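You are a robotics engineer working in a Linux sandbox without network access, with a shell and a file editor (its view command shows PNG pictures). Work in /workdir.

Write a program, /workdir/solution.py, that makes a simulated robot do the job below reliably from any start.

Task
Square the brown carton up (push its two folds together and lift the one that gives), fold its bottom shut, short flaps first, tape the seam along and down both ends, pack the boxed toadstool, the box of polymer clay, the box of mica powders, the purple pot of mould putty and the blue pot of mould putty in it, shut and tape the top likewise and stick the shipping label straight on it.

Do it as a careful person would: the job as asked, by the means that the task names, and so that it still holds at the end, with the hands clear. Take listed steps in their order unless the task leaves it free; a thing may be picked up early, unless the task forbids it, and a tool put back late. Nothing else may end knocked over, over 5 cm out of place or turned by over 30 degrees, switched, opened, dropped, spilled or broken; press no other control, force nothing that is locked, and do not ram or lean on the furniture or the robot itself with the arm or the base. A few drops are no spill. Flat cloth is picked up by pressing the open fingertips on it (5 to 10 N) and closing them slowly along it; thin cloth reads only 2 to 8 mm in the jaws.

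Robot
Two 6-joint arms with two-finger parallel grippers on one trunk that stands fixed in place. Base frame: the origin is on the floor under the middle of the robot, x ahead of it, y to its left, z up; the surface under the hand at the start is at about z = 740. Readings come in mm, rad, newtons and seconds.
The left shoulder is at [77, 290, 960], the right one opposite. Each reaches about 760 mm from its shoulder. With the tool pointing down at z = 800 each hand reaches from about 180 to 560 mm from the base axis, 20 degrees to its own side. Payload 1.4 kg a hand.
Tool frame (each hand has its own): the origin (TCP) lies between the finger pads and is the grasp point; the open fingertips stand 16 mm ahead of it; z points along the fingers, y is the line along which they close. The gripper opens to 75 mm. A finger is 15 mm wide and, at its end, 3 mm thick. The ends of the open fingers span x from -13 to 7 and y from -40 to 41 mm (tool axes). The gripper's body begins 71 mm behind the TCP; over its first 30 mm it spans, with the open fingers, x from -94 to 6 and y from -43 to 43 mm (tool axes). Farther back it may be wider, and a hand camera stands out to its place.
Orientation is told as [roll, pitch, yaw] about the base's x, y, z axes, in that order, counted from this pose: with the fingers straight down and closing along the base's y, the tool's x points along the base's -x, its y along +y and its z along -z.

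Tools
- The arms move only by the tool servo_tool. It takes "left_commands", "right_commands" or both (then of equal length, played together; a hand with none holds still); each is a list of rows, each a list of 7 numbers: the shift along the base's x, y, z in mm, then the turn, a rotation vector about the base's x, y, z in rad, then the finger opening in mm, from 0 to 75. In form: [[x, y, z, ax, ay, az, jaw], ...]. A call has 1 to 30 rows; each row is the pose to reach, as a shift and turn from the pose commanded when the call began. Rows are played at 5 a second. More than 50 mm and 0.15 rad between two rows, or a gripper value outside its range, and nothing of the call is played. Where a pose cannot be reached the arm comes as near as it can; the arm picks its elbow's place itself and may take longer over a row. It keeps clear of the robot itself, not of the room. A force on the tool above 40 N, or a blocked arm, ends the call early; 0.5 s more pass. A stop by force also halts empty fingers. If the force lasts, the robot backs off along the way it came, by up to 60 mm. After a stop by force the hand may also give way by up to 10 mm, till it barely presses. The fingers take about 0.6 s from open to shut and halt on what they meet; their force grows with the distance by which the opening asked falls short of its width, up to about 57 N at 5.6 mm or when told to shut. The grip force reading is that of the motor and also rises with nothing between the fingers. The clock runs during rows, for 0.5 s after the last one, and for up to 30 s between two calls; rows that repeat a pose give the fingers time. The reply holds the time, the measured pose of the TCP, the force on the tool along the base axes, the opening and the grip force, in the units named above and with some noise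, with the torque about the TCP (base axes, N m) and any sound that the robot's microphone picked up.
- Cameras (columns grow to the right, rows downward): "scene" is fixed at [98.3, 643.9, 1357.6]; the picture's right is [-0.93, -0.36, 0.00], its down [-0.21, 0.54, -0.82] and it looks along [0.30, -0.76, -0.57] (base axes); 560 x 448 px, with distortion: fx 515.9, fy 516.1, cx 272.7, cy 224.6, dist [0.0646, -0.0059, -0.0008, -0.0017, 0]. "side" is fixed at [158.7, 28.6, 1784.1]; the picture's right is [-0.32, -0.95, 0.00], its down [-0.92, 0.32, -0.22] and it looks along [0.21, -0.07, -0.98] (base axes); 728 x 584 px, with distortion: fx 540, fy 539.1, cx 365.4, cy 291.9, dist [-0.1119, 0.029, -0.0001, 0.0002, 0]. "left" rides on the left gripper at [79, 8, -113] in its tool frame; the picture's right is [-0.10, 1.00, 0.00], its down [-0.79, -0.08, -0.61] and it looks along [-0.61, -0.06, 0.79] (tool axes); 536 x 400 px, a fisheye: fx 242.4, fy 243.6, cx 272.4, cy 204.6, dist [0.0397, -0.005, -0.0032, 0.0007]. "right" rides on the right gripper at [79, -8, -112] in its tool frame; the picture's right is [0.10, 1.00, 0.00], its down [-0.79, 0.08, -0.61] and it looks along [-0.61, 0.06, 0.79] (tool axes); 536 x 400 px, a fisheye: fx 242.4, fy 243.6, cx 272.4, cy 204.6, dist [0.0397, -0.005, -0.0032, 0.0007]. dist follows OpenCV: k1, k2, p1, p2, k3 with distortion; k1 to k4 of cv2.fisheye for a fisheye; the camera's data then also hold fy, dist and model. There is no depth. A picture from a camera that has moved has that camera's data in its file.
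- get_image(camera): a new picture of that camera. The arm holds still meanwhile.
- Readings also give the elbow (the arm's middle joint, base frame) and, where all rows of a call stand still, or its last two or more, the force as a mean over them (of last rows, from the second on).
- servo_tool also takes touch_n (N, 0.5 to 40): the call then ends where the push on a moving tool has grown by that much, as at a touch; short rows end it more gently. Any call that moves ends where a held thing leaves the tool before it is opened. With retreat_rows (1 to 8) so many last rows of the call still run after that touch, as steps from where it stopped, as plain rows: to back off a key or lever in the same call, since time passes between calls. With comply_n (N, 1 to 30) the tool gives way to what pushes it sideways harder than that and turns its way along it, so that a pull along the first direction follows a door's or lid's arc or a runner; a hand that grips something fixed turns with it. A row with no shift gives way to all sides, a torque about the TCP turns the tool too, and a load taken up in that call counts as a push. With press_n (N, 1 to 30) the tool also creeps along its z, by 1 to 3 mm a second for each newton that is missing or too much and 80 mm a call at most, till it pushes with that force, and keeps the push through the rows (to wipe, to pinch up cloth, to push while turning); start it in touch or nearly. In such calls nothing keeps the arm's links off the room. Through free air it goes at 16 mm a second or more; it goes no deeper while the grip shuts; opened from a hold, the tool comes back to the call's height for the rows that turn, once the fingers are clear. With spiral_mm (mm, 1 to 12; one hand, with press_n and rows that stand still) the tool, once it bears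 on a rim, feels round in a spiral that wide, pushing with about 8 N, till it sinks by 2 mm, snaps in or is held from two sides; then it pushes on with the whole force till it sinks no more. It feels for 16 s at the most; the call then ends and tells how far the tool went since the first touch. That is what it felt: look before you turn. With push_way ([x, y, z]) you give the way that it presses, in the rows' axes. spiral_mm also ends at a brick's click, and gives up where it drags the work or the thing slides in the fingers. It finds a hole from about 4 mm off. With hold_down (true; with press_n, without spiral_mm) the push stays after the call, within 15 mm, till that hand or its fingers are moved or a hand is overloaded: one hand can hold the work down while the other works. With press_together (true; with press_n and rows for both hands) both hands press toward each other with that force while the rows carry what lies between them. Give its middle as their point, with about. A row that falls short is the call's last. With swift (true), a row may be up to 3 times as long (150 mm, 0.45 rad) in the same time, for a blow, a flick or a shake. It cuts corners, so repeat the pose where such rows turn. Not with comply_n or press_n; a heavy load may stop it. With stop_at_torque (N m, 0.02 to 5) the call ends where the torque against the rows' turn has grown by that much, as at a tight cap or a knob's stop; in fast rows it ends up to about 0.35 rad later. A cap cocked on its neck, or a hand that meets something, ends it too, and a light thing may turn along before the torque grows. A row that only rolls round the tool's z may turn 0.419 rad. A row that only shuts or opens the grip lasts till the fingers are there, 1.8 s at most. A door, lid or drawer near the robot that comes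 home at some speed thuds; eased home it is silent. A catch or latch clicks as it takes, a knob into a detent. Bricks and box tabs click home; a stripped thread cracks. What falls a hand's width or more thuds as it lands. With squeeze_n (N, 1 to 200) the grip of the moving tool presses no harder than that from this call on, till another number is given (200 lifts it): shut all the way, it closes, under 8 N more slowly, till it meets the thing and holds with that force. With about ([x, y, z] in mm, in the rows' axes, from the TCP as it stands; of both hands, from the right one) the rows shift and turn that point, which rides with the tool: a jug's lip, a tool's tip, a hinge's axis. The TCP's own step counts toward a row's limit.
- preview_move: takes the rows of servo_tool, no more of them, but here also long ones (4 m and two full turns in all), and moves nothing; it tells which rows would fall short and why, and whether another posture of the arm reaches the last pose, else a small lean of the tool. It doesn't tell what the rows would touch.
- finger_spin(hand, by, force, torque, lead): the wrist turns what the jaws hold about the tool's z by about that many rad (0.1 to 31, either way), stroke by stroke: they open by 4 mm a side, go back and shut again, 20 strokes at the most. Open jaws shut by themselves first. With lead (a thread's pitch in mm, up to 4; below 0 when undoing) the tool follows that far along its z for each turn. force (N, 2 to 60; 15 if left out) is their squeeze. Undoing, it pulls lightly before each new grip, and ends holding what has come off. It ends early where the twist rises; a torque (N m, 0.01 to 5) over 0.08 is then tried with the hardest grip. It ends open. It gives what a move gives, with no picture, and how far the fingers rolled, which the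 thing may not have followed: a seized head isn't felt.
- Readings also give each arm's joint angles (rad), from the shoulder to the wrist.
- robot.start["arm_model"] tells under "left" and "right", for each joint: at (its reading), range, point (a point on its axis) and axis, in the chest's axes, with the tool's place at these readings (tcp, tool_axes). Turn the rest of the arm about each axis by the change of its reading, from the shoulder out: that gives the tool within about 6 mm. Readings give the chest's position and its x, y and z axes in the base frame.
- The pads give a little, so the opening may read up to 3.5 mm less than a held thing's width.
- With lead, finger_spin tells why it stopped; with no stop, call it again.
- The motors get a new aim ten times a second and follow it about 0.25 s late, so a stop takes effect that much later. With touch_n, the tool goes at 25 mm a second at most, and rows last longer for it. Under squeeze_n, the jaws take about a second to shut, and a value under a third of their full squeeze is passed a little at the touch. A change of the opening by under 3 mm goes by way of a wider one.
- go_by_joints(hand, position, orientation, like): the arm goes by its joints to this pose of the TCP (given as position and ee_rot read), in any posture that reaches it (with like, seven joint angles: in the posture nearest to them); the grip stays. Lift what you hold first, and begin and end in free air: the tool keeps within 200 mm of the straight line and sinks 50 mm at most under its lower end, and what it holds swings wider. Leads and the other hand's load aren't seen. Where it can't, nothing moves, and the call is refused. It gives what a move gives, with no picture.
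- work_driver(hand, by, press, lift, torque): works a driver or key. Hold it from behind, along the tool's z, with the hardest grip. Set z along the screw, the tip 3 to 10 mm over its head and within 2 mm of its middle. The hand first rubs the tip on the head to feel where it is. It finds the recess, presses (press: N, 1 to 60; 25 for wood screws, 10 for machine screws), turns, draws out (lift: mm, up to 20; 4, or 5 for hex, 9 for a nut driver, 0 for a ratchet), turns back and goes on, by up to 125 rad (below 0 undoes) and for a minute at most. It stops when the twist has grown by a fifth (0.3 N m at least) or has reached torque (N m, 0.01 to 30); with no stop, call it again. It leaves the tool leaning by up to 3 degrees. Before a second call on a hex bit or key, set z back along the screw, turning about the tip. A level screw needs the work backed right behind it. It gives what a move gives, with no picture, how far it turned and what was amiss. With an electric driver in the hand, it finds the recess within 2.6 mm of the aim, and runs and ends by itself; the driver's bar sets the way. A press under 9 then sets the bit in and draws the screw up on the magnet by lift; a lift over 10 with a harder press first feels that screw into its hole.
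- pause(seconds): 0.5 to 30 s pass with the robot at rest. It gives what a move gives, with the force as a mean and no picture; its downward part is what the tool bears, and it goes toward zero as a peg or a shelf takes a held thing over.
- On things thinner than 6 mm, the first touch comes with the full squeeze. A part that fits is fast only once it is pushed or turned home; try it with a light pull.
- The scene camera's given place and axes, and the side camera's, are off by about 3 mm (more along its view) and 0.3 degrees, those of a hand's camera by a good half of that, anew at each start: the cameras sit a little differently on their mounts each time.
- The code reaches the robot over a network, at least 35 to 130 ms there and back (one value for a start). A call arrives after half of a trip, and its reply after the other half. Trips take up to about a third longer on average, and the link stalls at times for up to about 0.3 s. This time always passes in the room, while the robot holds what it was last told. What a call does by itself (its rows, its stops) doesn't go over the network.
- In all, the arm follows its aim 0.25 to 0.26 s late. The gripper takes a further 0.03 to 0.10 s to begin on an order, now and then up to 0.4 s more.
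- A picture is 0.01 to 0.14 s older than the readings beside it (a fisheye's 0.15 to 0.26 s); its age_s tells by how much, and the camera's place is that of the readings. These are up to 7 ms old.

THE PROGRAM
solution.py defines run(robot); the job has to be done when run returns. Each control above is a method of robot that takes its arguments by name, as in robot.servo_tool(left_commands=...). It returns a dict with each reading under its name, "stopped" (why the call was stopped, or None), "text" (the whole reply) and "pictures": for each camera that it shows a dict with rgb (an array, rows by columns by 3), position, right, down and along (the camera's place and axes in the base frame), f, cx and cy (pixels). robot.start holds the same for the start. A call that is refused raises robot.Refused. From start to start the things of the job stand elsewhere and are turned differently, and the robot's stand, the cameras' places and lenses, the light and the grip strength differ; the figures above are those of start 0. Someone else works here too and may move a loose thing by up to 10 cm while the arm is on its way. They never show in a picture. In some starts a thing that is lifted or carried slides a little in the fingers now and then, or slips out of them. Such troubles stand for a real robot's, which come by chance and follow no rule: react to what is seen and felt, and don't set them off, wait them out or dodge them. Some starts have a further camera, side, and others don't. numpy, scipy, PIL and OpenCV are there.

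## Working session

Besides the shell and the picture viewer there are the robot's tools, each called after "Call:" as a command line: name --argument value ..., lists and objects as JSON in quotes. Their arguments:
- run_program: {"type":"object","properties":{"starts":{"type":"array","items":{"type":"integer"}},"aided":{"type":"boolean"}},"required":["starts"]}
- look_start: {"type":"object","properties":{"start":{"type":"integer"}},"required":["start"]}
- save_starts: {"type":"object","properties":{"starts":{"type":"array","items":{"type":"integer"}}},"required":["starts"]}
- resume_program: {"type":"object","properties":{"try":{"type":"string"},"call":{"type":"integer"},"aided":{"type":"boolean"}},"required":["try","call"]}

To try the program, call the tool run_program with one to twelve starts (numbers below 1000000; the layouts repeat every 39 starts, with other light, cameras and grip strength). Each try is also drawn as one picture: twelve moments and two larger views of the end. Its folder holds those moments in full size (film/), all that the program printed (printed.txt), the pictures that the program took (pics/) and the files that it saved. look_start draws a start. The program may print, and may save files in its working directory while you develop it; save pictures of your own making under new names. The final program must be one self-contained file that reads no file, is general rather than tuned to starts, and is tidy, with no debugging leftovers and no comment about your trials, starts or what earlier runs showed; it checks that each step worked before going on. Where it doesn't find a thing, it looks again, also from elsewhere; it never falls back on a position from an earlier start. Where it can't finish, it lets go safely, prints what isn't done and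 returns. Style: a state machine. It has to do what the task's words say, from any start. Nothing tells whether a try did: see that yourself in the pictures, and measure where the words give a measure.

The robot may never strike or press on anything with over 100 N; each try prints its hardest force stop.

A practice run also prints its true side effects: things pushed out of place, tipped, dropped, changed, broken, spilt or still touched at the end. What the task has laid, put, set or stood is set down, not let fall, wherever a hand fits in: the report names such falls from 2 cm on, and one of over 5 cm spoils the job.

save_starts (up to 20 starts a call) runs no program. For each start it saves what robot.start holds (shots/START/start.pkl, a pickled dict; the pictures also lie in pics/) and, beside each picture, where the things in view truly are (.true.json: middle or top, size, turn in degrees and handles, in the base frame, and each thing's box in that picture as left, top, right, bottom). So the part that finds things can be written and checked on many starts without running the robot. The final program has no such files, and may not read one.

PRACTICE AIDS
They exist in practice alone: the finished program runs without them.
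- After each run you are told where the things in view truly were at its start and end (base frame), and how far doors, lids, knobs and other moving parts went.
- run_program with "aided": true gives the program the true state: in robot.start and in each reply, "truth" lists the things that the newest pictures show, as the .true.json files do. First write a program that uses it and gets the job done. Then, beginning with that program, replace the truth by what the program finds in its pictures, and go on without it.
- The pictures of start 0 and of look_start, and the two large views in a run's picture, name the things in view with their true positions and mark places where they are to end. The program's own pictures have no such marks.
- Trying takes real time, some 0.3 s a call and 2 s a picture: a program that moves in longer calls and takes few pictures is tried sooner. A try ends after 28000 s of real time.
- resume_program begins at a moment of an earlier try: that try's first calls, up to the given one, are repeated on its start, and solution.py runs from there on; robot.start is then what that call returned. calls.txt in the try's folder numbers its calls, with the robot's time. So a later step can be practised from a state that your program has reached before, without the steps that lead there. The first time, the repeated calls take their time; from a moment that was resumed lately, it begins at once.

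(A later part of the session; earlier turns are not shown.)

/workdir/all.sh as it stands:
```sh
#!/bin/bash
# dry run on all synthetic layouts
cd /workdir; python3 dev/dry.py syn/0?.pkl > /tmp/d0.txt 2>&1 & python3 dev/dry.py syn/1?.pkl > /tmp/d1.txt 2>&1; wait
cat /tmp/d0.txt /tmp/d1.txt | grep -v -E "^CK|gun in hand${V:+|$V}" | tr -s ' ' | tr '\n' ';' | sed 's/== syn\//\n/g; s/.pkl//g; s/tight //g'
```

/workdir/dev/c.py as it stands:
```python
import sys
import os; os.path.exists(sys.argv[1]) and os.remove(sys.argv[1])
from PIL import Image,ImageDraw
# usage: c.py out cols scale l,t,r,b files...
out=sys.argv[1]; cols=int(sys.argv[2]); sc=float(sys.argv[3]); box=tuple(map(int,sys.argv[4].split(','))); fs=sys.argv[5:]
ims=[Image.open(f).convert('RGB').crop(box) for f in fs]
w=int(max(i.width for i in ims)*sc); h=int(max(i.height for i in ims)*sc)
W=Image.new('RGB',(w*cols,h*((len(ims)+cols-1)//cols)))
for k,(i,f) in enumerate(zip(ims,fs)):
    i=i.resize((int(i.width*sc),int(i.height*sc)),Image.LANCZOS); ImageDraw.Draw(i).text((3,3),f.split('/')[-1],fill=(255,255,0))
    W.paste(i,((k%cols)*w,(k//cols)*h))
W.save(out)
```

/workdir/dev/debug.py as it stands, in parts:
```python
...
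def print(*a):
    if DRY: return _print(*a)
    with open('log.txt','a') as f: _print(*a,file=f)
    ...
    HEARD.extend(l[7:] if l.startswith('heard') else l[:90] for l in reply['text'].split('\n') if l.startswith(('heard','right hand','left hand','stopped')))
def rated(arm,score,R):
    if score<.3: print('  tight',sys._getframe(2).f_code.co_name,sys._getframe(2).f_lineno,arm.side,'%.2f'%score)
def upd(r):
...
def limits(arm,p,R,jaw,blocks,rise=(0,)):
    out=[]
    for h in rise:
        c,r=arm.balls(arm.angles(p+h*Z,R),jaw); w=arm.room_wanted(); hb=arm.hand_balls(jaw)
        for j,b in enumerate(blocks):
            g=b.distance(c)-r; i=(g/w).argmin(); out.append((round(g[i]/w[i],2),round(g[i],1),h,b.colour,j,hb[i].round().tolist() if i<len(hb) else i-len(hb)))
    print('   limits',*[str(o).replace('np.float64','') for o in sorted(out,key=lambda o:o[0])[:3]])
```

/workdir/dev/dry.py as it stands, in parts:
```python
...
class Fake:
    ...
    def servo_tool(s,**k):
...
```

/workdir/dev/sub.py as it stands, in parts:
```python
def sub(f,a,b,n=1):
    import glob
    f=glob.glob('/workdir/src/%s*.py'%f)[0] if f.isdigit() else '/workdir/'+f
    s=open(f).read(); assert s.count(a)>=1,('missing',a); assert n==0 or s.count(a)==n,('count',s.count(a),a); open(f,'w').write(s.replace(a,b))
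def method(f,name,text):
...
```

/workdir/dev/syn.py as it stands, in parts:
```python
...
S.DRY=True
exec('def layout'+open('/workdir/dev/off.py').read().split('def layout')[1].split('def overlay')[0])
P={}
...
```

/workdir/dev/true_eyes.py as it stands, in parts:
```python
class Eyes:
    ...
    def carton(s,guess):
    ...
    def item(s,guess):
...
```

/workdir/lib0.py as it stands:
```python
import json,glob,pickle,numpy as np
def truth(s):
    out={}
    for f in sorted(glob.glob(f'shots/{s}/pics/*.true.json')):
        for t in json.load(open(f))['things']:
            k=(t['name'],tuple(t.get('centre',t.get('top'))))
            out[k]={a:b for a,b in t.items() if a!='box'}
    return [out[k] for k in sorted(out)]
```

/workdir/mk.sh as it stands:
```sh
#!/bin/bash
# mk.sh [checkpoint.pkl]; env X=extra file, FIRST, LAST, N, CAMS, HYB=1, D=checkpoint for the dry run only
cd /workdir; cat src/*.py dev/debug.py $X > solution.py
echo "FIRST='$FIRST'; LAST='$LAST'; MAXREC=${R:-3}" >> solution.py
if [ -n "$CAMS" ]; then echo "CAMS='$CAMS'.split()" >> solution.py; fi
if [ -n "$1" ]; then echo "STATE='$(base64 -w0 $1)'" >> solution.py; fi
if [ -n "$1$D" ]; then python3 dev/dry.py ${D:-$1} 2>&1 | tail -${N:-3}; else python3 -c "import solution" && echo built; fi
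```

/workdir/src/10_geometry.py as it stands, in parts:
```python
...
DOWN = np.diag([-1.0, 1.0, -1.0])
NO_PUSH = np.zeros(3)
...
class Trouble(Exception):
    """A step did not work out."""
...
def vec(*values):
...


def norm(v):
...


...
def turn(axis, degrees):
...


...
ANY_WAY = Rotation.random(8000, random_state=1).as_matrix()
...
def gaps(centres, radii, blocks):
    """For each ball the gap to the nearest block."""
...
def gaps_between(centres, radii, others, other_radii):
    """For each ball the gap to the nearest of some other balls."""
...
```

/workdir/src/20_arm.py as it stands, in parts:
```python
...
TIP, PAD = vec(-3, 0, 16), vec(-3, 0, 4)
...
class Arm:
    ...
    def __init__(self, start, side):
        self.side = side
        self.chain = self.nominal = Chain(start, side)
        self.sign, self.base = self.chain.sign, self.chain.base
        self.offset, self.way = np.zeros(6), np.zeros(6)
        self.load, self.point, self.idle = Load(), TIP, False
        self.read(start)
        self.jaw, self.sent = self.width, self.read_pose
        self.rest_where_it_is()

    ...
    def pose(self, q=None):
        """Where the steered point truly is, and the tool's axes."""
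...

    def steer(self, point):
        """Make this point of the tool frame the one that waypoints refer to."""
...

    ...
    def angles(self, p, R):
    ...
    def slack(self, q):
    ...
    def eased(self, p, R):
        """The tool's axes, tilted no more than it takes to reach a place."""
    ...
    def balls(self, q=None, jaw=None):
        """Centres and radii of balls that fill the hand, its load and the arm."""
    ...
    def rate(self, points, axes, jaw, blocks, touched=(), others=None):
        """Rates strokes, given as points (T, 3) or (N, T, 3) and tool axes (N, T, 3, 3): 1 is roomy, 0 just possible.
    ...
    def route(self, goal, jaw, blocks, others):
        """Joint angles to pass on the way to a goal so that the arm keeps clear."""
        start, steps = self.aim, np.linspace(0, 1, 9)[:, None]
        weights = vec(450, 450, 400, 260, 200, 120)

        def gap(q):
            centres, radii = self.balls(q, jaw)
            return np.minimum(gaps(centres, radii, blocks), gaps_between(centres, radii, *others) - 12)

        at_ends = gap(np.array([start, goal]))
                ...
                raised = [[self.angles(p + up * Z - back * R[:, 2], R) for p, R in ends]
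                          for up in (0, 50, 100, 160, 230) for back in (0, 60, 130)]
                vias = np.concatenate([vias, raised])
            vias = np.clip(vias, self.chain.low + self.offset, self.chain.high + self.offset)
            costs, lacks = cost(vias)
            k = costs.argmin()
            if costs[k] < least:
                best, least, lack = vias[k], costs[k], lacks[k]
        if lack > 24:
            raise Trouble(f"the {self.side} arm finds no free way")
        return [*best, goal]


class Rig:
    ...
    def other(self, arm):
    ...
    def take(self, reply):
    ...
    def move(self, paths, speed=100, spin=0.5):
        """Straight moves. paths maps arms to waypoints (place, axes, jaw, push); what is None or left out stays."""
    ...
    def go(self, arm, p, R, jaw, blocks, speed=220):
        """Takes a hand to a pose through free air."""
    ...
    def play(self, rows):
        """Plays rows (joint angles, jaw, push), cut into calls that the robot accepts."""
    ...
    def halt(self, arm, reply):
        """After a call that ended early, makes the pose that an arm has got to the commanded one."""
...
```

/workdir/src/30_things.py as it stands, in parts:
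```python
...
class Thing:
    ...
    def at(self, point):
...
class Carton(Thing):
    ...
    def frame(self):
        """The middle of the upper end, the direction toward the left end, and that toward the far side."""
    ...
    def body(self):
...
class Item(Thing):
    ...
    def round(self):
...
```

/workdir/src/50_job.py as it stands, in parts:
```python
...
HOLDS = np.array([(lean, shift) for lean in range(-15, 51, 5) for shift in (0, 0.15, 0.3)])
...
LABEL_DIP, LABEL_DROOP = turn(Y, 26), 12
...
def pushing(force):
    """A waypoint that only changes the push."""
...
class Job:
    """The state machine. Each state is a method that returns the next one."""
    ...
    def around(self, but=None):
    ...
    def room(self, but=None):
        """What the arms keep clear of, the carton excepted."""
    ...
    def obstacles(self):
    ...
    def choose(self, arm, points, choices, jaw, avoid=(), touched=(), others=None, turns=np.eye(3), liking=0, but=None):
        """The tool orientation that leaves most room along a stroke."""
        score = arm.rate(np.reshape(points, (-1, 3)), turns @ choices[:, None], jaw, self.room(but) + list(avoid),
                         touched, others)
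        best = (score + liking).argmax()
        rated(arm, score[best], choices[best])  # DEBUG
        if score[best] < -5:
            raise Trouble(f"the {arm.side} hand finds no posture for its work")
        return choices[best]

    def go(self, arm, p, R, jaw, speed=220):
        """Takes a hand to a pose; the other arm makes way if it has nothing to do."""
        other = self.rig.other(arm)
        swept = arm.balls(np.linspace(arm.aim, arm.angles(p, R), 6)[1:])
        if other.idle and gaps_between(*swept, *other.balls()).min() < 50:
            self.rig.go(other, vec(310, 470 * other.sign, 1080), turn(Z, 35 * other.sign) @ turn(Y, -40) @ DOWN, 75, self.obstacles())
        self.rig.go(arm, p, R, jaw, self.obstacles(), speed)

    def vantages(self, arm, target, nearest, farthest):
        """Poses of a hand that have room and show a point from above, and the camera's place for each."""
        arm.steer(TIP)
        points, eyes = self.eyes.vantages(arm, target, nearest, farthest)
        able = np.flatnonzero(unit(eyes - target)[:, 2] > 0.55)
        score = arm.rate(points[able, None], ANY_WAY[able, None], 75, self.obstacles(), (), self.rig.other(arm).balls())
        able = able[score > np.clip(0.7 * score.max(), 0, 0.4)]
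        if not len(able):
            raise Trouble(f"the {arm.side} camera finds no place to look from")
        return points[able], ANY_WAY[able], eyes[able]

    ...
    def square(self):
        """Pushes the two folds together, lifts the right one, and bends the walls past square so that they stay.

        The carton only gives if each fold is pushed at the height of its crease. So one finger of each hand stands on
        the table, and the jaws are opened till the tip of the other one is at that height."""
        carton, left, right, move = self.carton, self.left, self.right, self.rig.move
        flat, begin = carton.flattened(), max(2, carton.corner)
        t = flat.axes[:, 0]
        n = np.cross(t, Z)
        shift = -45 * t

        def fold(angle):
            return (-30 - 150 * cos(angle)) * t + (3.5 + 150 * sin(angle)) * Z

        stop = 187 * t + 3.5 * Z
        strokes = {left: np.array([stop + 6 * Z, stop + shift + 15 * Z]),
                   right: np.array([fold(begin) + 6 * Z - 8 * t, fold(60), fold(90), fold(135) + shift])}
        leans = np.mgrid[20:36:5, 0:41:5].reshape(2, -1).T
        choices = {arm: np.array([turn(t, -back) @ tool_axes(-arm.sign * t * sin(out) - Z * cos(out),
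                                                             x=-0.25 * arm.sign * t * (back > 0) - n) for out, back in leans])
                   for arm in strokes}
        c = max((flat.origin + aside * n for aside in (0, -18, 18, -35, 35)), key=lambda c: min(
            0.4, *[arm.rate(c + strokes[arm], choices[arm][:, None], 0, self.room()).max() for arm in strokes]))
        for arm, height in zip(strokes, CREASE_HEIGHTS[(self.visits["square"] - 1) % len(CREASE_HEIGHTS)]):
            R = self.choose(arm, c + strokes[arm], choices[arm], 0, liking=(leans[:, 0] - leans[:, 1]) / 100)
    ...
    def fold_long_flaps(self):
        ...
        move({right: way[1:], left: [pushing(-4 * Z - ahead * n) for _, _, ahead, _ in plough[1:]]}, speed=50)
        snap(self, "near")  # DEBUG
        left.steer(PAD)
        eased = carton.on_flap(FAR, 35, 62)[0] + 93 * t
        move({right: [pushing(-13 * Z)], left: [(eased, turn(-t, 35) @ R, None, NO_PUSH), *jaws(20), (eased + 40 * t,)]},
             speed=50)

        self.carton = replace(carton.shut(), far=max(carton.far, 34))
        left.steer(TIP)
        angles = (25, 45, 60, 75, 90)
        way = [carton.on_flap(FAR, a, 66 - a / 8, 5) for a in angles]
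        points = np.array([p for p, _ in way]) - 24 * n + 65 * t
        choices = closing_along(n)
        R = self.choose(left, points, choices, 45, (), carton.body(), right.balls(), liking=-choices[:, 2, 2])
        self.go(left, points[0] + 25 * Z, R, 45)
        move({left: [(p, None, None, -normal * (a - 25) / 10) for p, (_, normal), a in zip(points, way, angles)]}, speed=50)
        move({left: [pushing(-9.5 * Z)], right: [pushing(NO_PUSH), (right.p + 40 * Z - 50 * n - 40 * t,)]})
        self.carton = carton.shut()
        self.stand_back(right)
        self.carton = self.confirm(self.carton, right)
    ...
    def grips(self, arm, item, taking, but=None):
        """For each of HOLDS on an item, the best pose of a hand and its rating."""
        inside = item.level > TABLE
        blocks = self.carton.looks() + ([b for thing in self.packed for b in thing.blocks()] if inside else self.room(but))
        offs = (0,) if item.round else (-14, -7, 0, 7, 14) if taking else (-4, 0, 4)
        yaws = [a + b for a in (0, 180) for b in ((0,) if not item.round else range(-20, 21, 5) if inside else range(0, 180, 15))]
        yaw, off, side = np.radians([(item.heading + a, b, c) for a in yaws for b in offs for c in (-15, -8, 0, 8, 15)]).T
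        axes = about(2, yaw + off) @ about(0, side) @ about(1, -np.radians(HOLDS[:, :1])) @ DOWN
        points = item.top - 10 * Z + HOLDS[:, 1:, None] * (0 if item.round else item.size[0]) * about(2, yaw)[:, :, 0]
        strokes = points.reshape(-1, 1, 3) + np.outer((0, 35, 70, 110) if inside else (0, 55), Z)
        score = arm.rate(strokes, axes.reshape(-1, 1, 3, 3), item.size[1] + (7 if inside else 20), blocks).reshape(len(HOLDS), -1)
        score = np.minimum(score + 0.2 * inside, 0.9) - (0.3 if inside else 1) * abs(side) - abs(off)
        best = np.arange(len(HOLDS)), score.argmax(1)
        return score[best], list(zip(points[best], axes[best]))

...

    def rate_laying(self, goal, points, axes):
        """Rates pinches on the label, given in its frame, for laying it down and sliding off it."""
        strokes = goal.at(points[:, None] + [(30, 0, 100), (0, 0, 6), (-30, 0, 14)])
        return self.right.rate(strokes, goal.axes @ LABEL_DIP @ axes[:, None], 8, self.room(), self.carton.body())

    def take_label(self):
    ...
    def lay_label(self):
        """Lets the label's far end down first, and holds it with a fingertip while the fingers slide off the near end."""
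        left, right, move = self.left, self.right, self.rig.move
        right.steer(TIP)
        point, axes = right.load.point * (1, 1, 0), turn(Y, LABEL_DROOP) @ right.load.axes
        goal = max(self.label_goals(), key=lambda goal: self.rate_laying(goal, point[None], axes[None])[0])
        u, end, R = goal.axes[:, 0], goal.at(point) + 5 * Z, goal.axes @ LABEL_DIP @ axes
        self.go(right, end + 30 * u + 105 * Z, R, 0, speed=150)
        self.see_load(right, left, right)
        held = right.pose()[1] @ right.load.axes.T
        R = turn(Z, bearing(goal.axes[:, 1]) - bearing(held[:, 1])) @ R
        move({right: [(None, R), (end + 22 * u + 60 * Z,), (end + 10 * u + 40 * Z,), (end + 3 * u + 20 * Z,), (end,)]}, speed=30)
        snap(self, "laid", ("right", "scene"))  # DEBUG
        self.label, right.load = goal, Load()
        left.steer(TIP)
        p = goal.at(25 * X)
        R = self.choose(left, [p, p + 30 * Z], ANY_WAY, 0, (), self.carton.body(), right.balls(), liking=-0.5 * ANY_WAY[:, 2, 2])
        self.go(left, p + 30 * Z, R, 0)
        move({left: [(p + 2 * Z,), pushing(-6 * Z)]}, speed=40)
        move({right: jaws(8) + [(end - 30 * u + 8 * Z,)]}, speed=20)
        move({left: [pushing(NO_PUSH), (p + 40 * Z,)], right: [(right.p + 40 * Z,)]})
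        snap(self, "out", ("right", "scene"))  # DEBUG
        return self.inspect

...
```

```bash
cd /workdir && python3 - <<'E'
import sys; sys.path.insert(0,'/workdir/dev')
from sub import *
sub('50','''            self.rig.go(other, vec(310, 470 * other.sign, 1080), turn(Z, 35 * other.sign) @ turn(Y, -40) @ DOWN, 75, self.obstacles())
''','''            self.rig.go(other, *other.aside, 75, self.obstacles())
''')
sub('20','''        self.offset, self.way =''','''        self.aside = vec(310, 470 * self.sign, 1080), turn(Z, 35 * self.sign) @ turn(Y, -40) @ DOWN
        self.offset, self.way =''')
sub('50','''            raise Trouble(f"the {arm.side} camera finds no place to look from")
''','''            p, R = arm.aside
            return p[None], R[None], p[None]
''')
sub('50','''    def rate_laying(self, goal, points, axes):
        """Rates pinches on the label, given in its frame, for laying it down and sliding off it."""
        strokes = goal.at(points[:, None] + [(30, 0, 100), (0, 0, 6), (-30, 0, 14)])
        return self.right.rate(strokes, goal.axes @ LABEL_DIP @ axes[:, None], 8, self.room(), self.carton.body())
''','''    def label_hold(self, goal):
        """The pose in which the left hand holds the label down."""
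        self.left.steer(TIP)
        n = self.carton.frame()[2]
        p = goal.at(28 * X) + 12 * n
        return p, self.choose(self.left, [p, p + 30 * Z], ANY_WAY, 0, (), self.carton.body(),
                              liking=-ANY_WAY[:, :, 2] @ (0.6 * n + 0.5 * Z))

    def rate_laying(self, goal, points, axes):
        """Rates pinches on the label, given in its frame, for laying it down and sliding off it."""
        strokes = goal.at(points[:, None] + [(30, 0, 100), (0, 0, 6), (-30, 0, 14)])
        axes, holder = goal.axes @ LABEL_DIP @ axes[:, None], self.left.balls(self.left.angles(*self.label_hold(goal)), 0)
        return np.minimum(self.right.rate(strokes[:, :1], axes, 0, self.room()),
                          self.right.rate(strokes[:, 1:], axes, 8, self.room(), self.carton.body(), holder))
''')
sub('50','''        left.steer(TIP)
        p = goal.at(25 * X)
        R = self.choose(left, [p, p + 30 * Z], ANY_WAY, 0, (), self.carton.body(), right.balls(), liking=-0.5 * ANY_WAY[:, 2, 2])
''','''        p, R = self.label_hold(goal)
''')
sub('50','''        move({left: [pushing(NO_PUSH), (p + 40 * Z,)], right: [(right.p + 40 * Z,)]})
''','''        move({left: [pushing(NO_PUSH), (p + 30 * Z,)]})
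''')
sub('50','''        rated(arm, score[best], choices[best])  # DEBUG''','''        rated(arm, score[best], choices[best], points, turns, jaw, self.room(but) + list(avoid), touched)  # DEBUG''')
sub('dev/debug.py','''def rated(arm,score,R):
''','''LIM=False
def rated(arm,score,R,points,turns,jaw,blocks,touched):
    if score<.3 and LIM:
        P=np.reshape(points,(-1,3))
        for p,M in zip(P,np.broadcast_to(turns@R,(len(P),3,3))): print('   z',M[:,2],'slack %.2f'%arm.slack(arm.angles(p,M)),len(blocks)); limits(arm,p,M,jaw,blocks+list(touched))
''')
E
echo "LIM=True" > /tmp/x.py; X=/tmp/x.py D="syn/00.pkl syn/12.pkl" N=200 ./mk.sh | grep -v "^CK" | cut -c1-200
```

```text
== syn/00.pkl
  park 1.25 (395,-500,0) (371,-547,15)
   z [ 0.5 -0.8 -0.3] slack 0.62 15
   limits ((-0.25), (-3.2), 0, 0, 0, [-6.0, -30.0, -76.0, 12.0]) ((-0.09), (-1.9), 0, 0, 1, np.int64(2)) ((2.78), (61.2), 0, 0, 2, np.int64(9))
   z [ 0.5 -0.7 -0.4] slack 0.85 15
   limits ((3.29), (72.3), 0, 0, 1, np.int64(7)) ((3.3), (72.6), 0, 0, 2, np.int64(9)) ((7.85), (172.6), 0, 0, 0, np.int64(9))
   z [ 0.5 -0.7 -0.5] slack 0.95 15
   limits ((3.12), (68.7), 0, 0, 2, np.int64(9)) ((6.17), (135.8), 0, 0, 1, np.int64(6)) ((7.67), (168.7), 0, 0, 0, np.int64(9))
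   z [ 0.4 -0.7 -0.5] slack 1.06 15
   limits ((2.88), (63.4), 0, 0, 2, np.int64(9)) ((7.38), (162.4), 0, 0, 0, np.int64(9)) ((7.75), (170.5), 0, 0, 1, np.int64(3))
  tight stand_up 1474 left -0.25
Traceback (most recent call last):
  File "/workdir/dev/dry.py", line 28, in <module>
    t=time.time(); S.run(f); print('time %d cpu %d'%(f.r['time'],time.time()-t))
                   ~~~~~^^^
  File "/workdir/solution.py", line 2073, in run
    job.run()
    ~~~~~~~^^
  File "/workdir/solution.py", line 1162, in run
    state = state()
  File "/workdir/solution.py", line 1476, in stand_up
    self.go(arm, first + 45 * start.up + 10 * Z, R, 60)
    ~~~~~~~^^^^^^^^^^^^^^^^^^^^^^^^^^^^^^^^^^^^^^^^^^^^
  File "/workdir/solution.py", line 1267, in go
    self.rig.go(other, *other.aside, 75, self.obstacles())
                        ^^^^^^^^^^^
AttributeError: 'Arm' object has no attribute 'aside'. Did you mean: 'side'?
```

```bash
cd /workdir && python3 - <<'E'
import sys; sys.path.insert(0,'/workdir/dev')
from sub import *
sub('50','''        shift = -45 * t
''','''        behind = gaps(flat.origin + 127 * n + 10 * Z + np.outer(range(-80, 181, 20), t), 15, self.around()).min()
        shift = -45 * t + np.clip(min(375 - flat.x, behind), 0, 70) * n
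''')
sub('50','''stop + shift + 15 * Z]),
                   right''','''stop + shift + 15 * Z]),
                   right''')
sub('50','first + 45 * start.up + 10 * Z, R, 60','first + 20 * start.up - 30 * R[:, 2], R, 60')
E
./mk.sh; python3 dev/syn.py;  X=/tmp/x.py D="syn/00.pkl syn/12.pkl" N=200 ./mk.sh | grep -v "^CK" | cut -c1-200
```

```text
built
== syn/00.pkl
  park 1.25 (395,-500,0) (371,-547,15)
   z [ 0.5 -0.8 -0.3] slack 0.62 15
   limits ((-0.25), (-3.2), 0, 0, 0, [-6.0, -30.0, -76.0, 12.0]) ((-0.09), (-1.9), 0, 0, 1, np.int64(2)) ((2.78), (61.2), 0, 0, 2, np.int64(9))
   z [ 0.5 -0.7 -0.4] slack 0.85 15
   limits ((3.29), (72.3), 0, 0, 1, np.int64(7)) ((3.3), (72.6), 0, 0, 2, np.int64(9)) ((7.85), (172.6), 0, 0, 0, np.int64(9))
   z [ 0.5 -0.7 -0.5] slack 0.95 15
   limits ((3.12), (68.7), 0, 0, 2, np.int64(9)) ((6.17), (135.8), 0, 0, 1, np.int64(6)) ((7.67), (168.7), 0, 0, 0, np.int64(9))
   z [ 0.4 -0.7 -0.5] slack 1.06 15
   limits ((2.88), (63.4), 0, 0, 2, np.int64(9)) ((7.38), (162.4), 0, 0, 0, np.int64(9)) ((7.75), (170.5), 0, 0, 1, np.int64(3))
  tight stand_up 1475 left -0.25
   z [ 0.6 -0.8 -0.1] slack 0.42 19
   limits ((3.48), (76.5), 0, 0, 2, np.int64(9)) ((5.33), (117.2), 0, 0, 0, np.int64(2)) ((6.04), (96.7), 0, 2, 19, [84.0, 8.0, -119.0, 16.0])
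   z [ 0.6 -0.8 -0.1] slack 0.39 19
   limits ((3.48), (76.6), 0, 0, 2, np.int64(9)) ((4.85), (106.7), 0, 0, 0, np.int64(2)) ((5.3), (80.7), 0, 2, 17, [-58.0, -30.0, -76.0, 12.0])
   z [ 0.6 -0.8 -0.1] slack 0.36 19
   limits ((3.45), (75.9), 0, 0, 2, np.int64(9)) ((3.98), (60.6), 0, 2, 17, [-58.0, -30.0, -76.0, 12.0]) ((4.13), (90.9), 0, 0, 0, np.int64(2))
   z [ 0.6 -0.8 -0. ] slack 0.24 19
   limits ((2.36), (27.1), 0, 2, 17, [-62.0, -13.0, -44.0, 10.0]) ((2.43), (36.9), 0, 2, 16, [-83.0, -15.0, -57.0, 12.0]) ((3.1), (47.2), 0, 2, 15, [-83.0, -15.0, -57.0, 12.0])
   z [ 0.6 -0.8 -0. ] slack 0.09 19
   limits ((-0.01), (-0.1), 0, 2, 18, [-33.0, -7.0, -13.0, 5.0]) ((1.57), (12.7), 0, 2, 17, [-46.0, -9.0, -28.0, 7.0]) ((1.97), (30.0), 0, 2, 16, [-83.0, -15.0, -57.0, 12.0])
  tight fold_long_flaps 1554 left -0.01
  in hand [-0.  0.  0.] [0. 0. 0.]
box of polymer clay left 0.59 [ 445.1 -184.7  782. ] [ 0.6 -0.1 -0.8] [ 0.5 -0.3 -0.8]
boxed toadstool left 0.40 [ 389.3 -218.3  790. ] [ 0.5 -0.4 -0.8] [ 0.3 -0.6 -0.7]
box of mica powders right 0.52 [ 332.7 -128.4  780. ] [ 0.1  0.6 -0.8] [-0.3  0.5 -0.8]
purple pot of mould putty right 0.69 [367.1 -73.2 790. ] [ 0.4  0.6 -0.7] [-0.1  0.7 -0.7]
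blue pot of mould putty right 0.66 [ 405.6 -125.6  790. ] [ 0.2  0.2 -1. ] [ 0.2  0.2 -1. ]
   z [ 0.5 -0.8 -0.3] slack 0.57 14
   limits ((3.22), (70.7), 0, 0, 2, np.int64(9)) ((5.75), (126.5), 0, 0, 0, np.int64(2)) ((6.47), (103.6), 0, 1, 4, [84.0, 8.0, -119.0, 16.0])
   z [ 0.6 -0.8 -0.3] slack 0.52 14
   limits ((3.31), (72.8), 0, 0, 2, np.int64(9)) ((4.97), (109.3), 0, 0, 0, np.int64(2)) ((6.64), (101.2), 0, 2, 12, [-58.0, -30.0, -76.0, 12.0])
   z [ 0.7 -0.7 -0.3] slack 0.47 14
   limits ((3.25), (71.6), 0, 0, 2, np.int64(9)) ((3.78), (83.2), 0, 0, 0, np.int64(2)) ((4.45), (67.8), 0, 2, 12, [-58.0, -30.0, -76.0, 12.0])
   z [ 0.7 -0.6 -0.2] slack 0.38 14
   limits ((2.15), (47.3), 0, 0, 0, np.int64(2)) ((2.19), (33.3), 0, 2, 11, [-83.0, -15.0, -57.0, 12.0]) ((2.4), (27.6), 0, 2, 12, [-62.0, -13.0, -44.0, 10.0])
   z [ 0.8 -0.6 -0.2] slack 0.12 14
   limits ((-0.31), (-1.6), 0, 2, 13, [-33.0, -7.0, -13.0, 5.0]) ((0.09), (2.0), 0, 0, 0, np.int64(2)) ((0.41), (3.3), 0, 2, 12, [-46.0, -9.0, -28.0, 7.0])
  tight fold_long_flaps 1554 left -0.31
  in hand [0. 0. 0.] [0. 0. 0.]
  label 0.74 35 21 -1
  in hand [0. 0. 0.] [0. 0. 0.]
The job is done.
time 935 cpu 22
== syn/12.pkl
  park 1.03 (442,-417,-10) (423,-489,25)
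   z [ 0.7 -0.7 -0.1] slack 0.39 19
   limits ((3.47), (76.4), 0, 0, 2, np.int64(9)) ((5.49), (120.7), 0, 0, 0, np.int64(2)) ((6.02), (96.3), 0, 2, 19, [84.0, 8.0, -119.0, 16.0])
   z [ 0.7 -0.7 -0.1] slack 0.36 19
   limits ((3.48), (76.5), 0, 0, 2, np.int64(9)) ((4.99), (109.9), 0, 0, 0, np.int64(2)) ((5.3), (80.8), 0, 2, 17, [-58.0, -30.0, -76.0, 12.0])
   z [ 0.7 -0.7 -0.1] slack 0.33 19
   limits ((3.45), (75.9), 0, 0, 2, np.int64(9)) ((3.99), (60.8), 0, 2, 17, [-58.0, -30.0, -76.0, 12.0]) ((4.16), (66.6), 0, 2, 16, [-83.0, -30.0, -76.0, 12.0])
   z [ 0.7 -0.7 -0. ] slack 0.23 19
   limits ((2.37), (27.3), 0, 2, 17, [-62.0, -13.0, -44.0, 10.0]) ((2.45), (37.2), 0, 2, 16, [-83.0, -15.0, -57.0, 12.0]) ((3.12), (47.5), 0, 2, 15, [-83.0, -15.0, -57.0, 12.0])
   z [ 0.7 -0.7 -0. ] slack 0.07 19
   limits ((0.0), (0.0), 0, 2, 18, [-33.0, -7.0, -13.0, 5.0]) ((1.59), (12.9), 0, 2, 17, [-46.0, -9.0, -28.0, 7.0]) ((2.0), (30.4), 0, 2, 16, [-83.0, -15.0, -57.0, 12.0])
  tight fold_long_flaps 1554 left 0.00
  in hand [0. 0. 0.] [0. 0. 0.]
box of polymer clay right 0.61 [ 499. -126.  782.] [-0.1  0.7 -0.7] [ 0.6 -0.4 -0.7]
boxed toadstool left 0.42 [ 447.9 -166.5  790. ] [ 0.6 -0.2 -0.8] [ 0.3 -0.6 -0.7]
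box of mica powders left 0.66 [ 320. -215.  772.] [ 0.3  0.6 -0.7] [ 0.4 -0.6 -0.7]
pack: the left arm finds no free way
TROUBLE [('pack', 1853), ('lay', 1618), ('go', 1268), ('go', 470), ('route', 416)] 
Not done: packing the box of mica powders, packing the purple pot of mould putty, packing the blue pot of mould putty, shutting and taping the top, sticking the label on, putting the tape gun back
time 489 cpu 15
```

```bash
cd /workdir && python3 - <<'E'
import sys; sys.path.insert(0,'/workdir/dev')
from sub import *
sub('50','''        score = arm.rate(strokes, axes.reshape(-1, 1, 3, 3), item.size[1] + (7 if inside else 20), blocks).reshape(len(HOLDS), -1)
''','''        other = self.rig.other(arm)
        score = arm.rate(strokes, axes.reshape(-1, 1, 3, 3), item.width + (7 if inside else 20), blocks, (),
                         None if inside else [part[-9:] for part in other.balls(other.angles(*other.aside))]).reshape(len(HOLDS), -1)
''')
E
X=/tmp/x.py D="syn/12.pkl" N=200 ./mk.sh | grep -v -E "^CK|^   " | cut -c1-200; python3 dev/c.py /tmp/m.png 1 2 200,150,600,450 start0/pics/000_side.png
```

```text
== syn/12.pkl
  park 1.03 (442,-417,-10) (423,-489,25)
  tight fold_long_flaps 1554 left 0.00
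  in hand [0. 0. 0.] [0. 0. 0.]
box of polymer clay right 0.61 [ 499. -126.  782.] [-0.1  0.7 -0.7] [ 0.6 -0.4 -0.7]
boxed toadstool left 0.42 [ 447.9 -166.5  790. ] [ 0.6 -0.2 -0.8] [ 0.3 -0.6 -0.7]
box of mica powders left 0.66 [ 320. -215.  772.] [ 0.3  0.6 -0.7] [ 0.4 -0.6 -0.7]
pack: the left arm finds no free way
TROUBLE [('pack', 1855), ('lay', 1618), ('go', 1268), ('go', 470), ('route', 416)] 
Not done: packing the box of mica powders, packing the purple pot of mould putty, packing the blue pot of mould putty, shutting and taping the top, sticking the label on, putting the tape gun back
time 474 cpu 17
```

View /tmp/m.png

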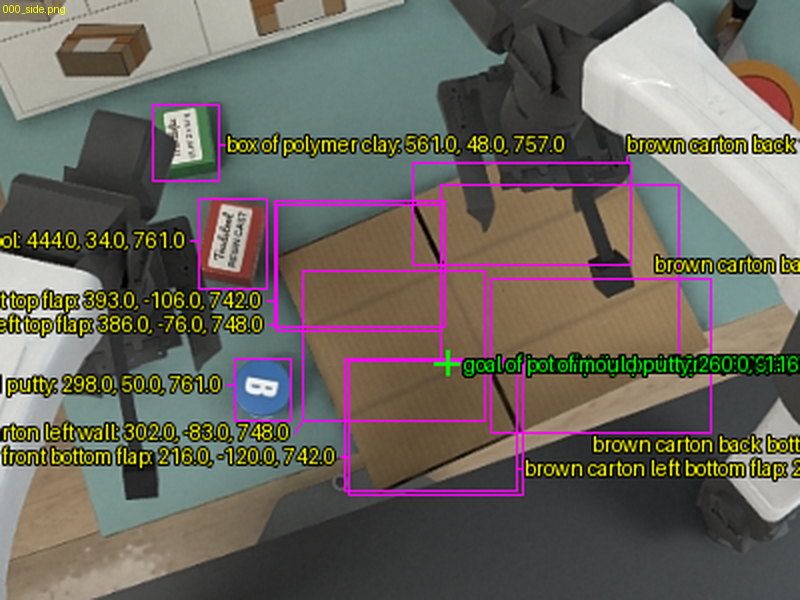

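```bash
cd /workdir && python3 - <<'E'
import sys; sys.path.insert(0,'/workdir/dev')
from sub import *
sub('50','''        behind = gaps(flat.origin + 127 * n + 10 * Z + np.outer(range(-80, 181, 20), t), 15, self.around()).min()
        shift = -45 * t + np.clip(min(375 - flat.x, behind), 0, 70) * n
''','''        far_edge = flat.origin + 127 * n + 10 * Z + np.outer(range(-40, 181, 20), t)
        shift = max((-45 * t + away * n for away in np.linspace(np.clip(375 - flat.x, 0, 70), 0, 8)),
                    key=lambda shift: min(12, gaps(far_edge + shift, 0, self.around()).min()))
''')
method('50','go','''
    def go(self, arm, p, R, jaw, speed=220):
        """Takes a hand to a pose through free air; the other arm makes way if it has nothing to do."""
        other, blocks = self.rig.other(arm), self.obstacles()
        goal = arm.angles(p, arm.eased(p, R))
        if arm.slack(goal) < -0.08:
            raise Trouble(f"the {arm.side} hand cannot reach {p.round()}")
        route = arm.route(goal, max(jaw, arm.width), blocks, other.balls())
        if other.idle and (not route or gaps_between(*arm.balls(np.linspace(arm.aim, goal, 6)[1:]), *other.balls()).min() < 50):
            arm.idle = False
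            self.go(other, *other.aside, 75)
            route = arm.route(goal, max(jaw, arm.width), blocks, other.balls())
        if not route:
            raise Trouble(f"the {arm.side} arm finds no free way")
        self.rig.follow(arm, route, jaw, speed)
''')
method('20','go','''
    def follow(self, arm, route, jaw, speed):
        """Takes an arm through a list of joint angles."""
        rows, q0 = [], arm.aim
        for q in route:
            count = math.ceil(5 * max(norm(arm.pose(q)[0] - arm.pose(q0)[0]) / speed, norm(q - q0) * 250 / speed, 0.1))
            rows += [(q0 + t * (q - q0), jaw if rows else arm.jaw, NO_PUSH) for t in np.arange(1, count + 1) / count]
            q0 = q
        self.play({arm: rows})
''')
sub('20','''        if lack > 24:
            raise Trouble(f"the {self.side} arm finds no free way")
        return [*best, goal]''','''        return [*best, goal] if lack < 24 else None''')
sub('20','so that the arm keeps clear."""','so that the arm keeps clear; None if there are none."""')
E
./mk.sh;  V="box|pot of|park|in hand|The job|fold_long" ./all.sh
```

```text
built

00; label 0.74 35 21 -1;time 906 cpu 30;
01; label 0.73 25 17 -1;time 1041 cpu 28;
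02; label 0.80 -35 21 1;time 1037 cpu 28;
03; label 1.04 -30 21 1;time 956 cpu 35;
04; label 0.78 -25 29 1;time 944 cpu 33;
05; label 0.99 20 21 -1;time 964 cpu 33;
06; label 1.00 30 21 -1;time 937 cpu 36;
07; label 0.46 -20 29 1;time 910 cpu 37;
08; label 0.87 15 17 -1;time 924 cpu 32;
09; label 0.64 45 13 -1;time 920 cpu 30;
10; label 0.67 15 17 -1;time 964 cpu 34;
11; label 0.69 20 17 -1;time 1001 cpu 32;
12; label 1.02 25 21 -1;time 975 cpu 31;
13; label 0.30 75 17 -1;time 935 cpu 31;
14; label 0.71 45 21 -1;time 982 cpu 38;
15; label 0.82 40 9 -1;time 1021 cpu 34;
16; label 0.72 45 21 -1;time 888 cpu 31;
17; label 0.84 -20 29 1;time 958 cpu 36;
18; label 0.86 -25 29 1;time 955 cpu 31;
19; label 0.73 20 13 -1;time 1001 cpu 34;
```

```bash
cd /workdir && cat > /tmp/x.py <<'E'
def trial(self):
    a=self.right; r=self.rig.robot
    self.go(a,vec(350,-250,950),turn(Y,-20)@DOWN,75); print(a.pose()[0]-a.p)
    rep=self.rig.take(r.servo_tool(right_commands=[[-25*i,0,-5*i,0,0,0,75] for i in (*range(1,9),*range(8,-1,-1))])); print(rep['stopped'],rep['text'][:900])
    self.rig.halt(a,rep); print(a.read_pose[0],a.sent[0],r.time)
    self.go(a,vec(350,-250,950),turn(Y,-20)@DOWN,75); print(a.pose()[0]-a.p)
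Job.trial=trial
E
X=/tmp/x.py FIRST=trial ./mk.sh
```

```text
built
```

Call:
run_program --starts '[1]' --aided true

```text
start 1: the program ran to its end; ended at 6 s after 4 calls; force stops 0; side effects: none; picture: runs/063_start1/film.png
truly, at the start (base frame, mm): brown carton middle [505.0, 35.0, 742.0], turned -90.0 degrees; boxed toadstool middle [611.0, 346.0, 761.0], turned 155.0 degrees; brown carton inside top [460.0, 35.0, 818.0], turned -90.0 degrees; box of polymer clay middle [553.0, 222.0, 757.0], turned -32.0 degrees; box of mica powders middle [638.0, 186.0, 756.0], turned -100.0 degrees; pot of mould putty middle [460.0, 227.0, 761.0], turned 107.0 degrees; pot of mould putty middle [417.0, 336.0, 761.0], turned 16.0 degrees; shipping label middle [675.0, -285.0, 815.0], turned -90.0 degrees; brown carton left bottom flap middle [420.0, 65.0, 748.0], turned to 0.0 degrees (shut 90.0, open 0.0); red tape gun middle [469.0, -378.0, 769.0], turned 6.0 degrees; brown carton front bottom flap middle [416.0, 35.0, 742.0], turned to 0.0 degrees (shut 90.0, open 0.0); brown carton left wall middle [505.0, 65.0, 748.0], turned to 2.0 degrees (shut 90.0, open 0.0); brown carton left top flap middle [590.0, 65.0, 748.0], turned to 0.0 degrees (shut 90.0, open 0.0); brown carton right bottom flap middle [420.0, -145.0, 744.0], turned to -0.0 degrees (shut 90.0, open 0.0); brown carton front top flap middle [594.0, 35.0, 742.0], turned to 0.0 degrees (shut 90.0, open 0.0); brown carton back bottom flap middle [416.0, -115.0, 751.0], turned to 0.0 degrees (shut 90.0, open 0.0)
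truly, at the end (base frame, mm): brown carton middle [505.0, 35.0, 742.0], turned -90.0 degrees; boxed toadstool middle [611.0, 346.0, 761.0], turned 155.0 degrees; brown carton inside top [460.0, 35.0, 818.0], turned -90.0 degrees; box of polymer clay middle [553.0, 222.0, 757.0], turned -32.0 degrees; box of mica powders middle [638.0, 186.0, 756.0], turned -100.0 degrees; pot of mould putty middle [460.0, 227.0, 761.0], turned 107.0 degrees; pot of mould putty middle [417.0, 336.0, 761.0], turned 16.0 degrees; shipping label middle [675.0, -285.0, 815.0], turned -90.0 degrees; brown carton back bottom flap middle [416.0, -115.0, 751.0], turned to 0.0 degrees (shut 90.0, open 0.0); brown carton left bottom flap middle [420.0, 65.0, 748.0], turned to 0.0 degrees (shut 90.0, open 0.0); red tape gun middle [469.0, -378.0, 769.0], turned 6.0 degrees; brown carton front bottom flap middle [416.0, 35.0, 742.0], turned to 0.0 degrees (shut 90.0, open 0.0); brown carton back wall middle [505.0, -115.0, 751.0], turned to 178.0 degrees (shut 90.0, open 0.0); brown carton left wall middle [505.0, 65.0, 748.0], turned to 2.0 degrees (shut 90.0, open 0.0); brown carton back top flap middle [594.0, -115.0, 751.0], turned to 0.0 degrees (shut 90.0, open 0.0); brown carton left top flap middle [590.0, 65.0, 748.0], turned to 0.0 degrees (shut 90.0, open 0.0)
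truly, parts that move: brown carton left bottom flap turns from 90 (shut) to 0 (open) degrees: 0 at the start, 0 to 0 on the way, 0 at the end; brown carton front bottom flap turns from 90 (shut) to 0 (open) degrees: 0 at the start, 0 to 0 on the way, 0 at the end; brown carton left wall turns from 90 (shut) to 0 (open) degrees: 2 at the start, 2 to 2 on the way, 2 at the end; brown carton left top flap turns from 90 (shut) to 0 (open) degrees: 0 at the start, 0 to 0 on the way, 0 at the end; brown carton right bottom flap turns from 90 (shut) to 0 (open) degrees: -0 at the start, -0 to -0 on the way, -0 at the end; brown carton front top flap turns from 90 (shut) to 0 (open) degrees: 0 at the start, 0 to 0 on the way, 0 at the end; brown carton back bottom flap turns from 90 (shut) to 0 (open) degrees: 0 at the start, 0 to 0 on the way, 0 at the end; brown carton back wall turns from 90 (shut) to 0 (open) degrees: 178 at the start, 178 to 178 on the way, 178 at the end
```

```bash
cd /workdir && cat runs/063*/log.txt | cut -c1-400
```

```text
[-1.   0.5 -0.8]
None time: 3.7
left_position: [320.9, 227.7, 954.9]
left_ee_rot: [0.0, 0.005, -0.002]
left_contact_force: [-0.1, 0.1, 0.4]
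left_ft_torque: [-0.01, 0.04, 0.01]
left_grip_width: 74.9
left_grip_force: 0.1
left_joint angles: [0.232, 0.166, 0.0, 1.747, 1.234, 1.569, 0.23]
left_elbow: [121.9, 284.9, 1219.9]
right_position: [206.5, -246.1, 941.8]
right_ee_rot: [0.005, -0.382, 0.001]
right_contact_force: [2.4, -1.2, 2.9]
right_ft_torque: [0.05, -0.02, 0.06]
right_grip_width: 74.9
right_grip_force: 0.1
right_joint angles: [0.398, -0.66, 0.0, 2.419, 1.026, 1.71, 0.37]
right_elbow: [-70.9, -355.2, 1169.1]
right hand out of reach, approached as far as the arm can: row 6 (row 6: the arm would meet the robot's body; short by 10.0 mm and 0.0 rad)
right joints allow a turn about the tool's z of: [1.396, 0.0]
chest position: [-0.0, -0.1, 959.9]
chest axes: [[1.0, 0.0, 0.0], [0.0, 1.0, 0.0], [0.0, 0.0, 1.0]]
[ 205.5 -246.1  941. ] [ 206.5 -246.1  941.8] 4.4
[-2.4  0.1 -1.7]
CK 4 None t=6
Not done: squaring the carton, shutting and taping the bottom, packing the box of polymer clay, packing the boxed toadstool, packing the box of mica powders, packing the purple pot of mould putty, packing the blue pot of mould putty, shutting and taping the top, sticking the label on
```

```bash
cd /workdir && R=4 ./mk.sh
```

```text
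built
```

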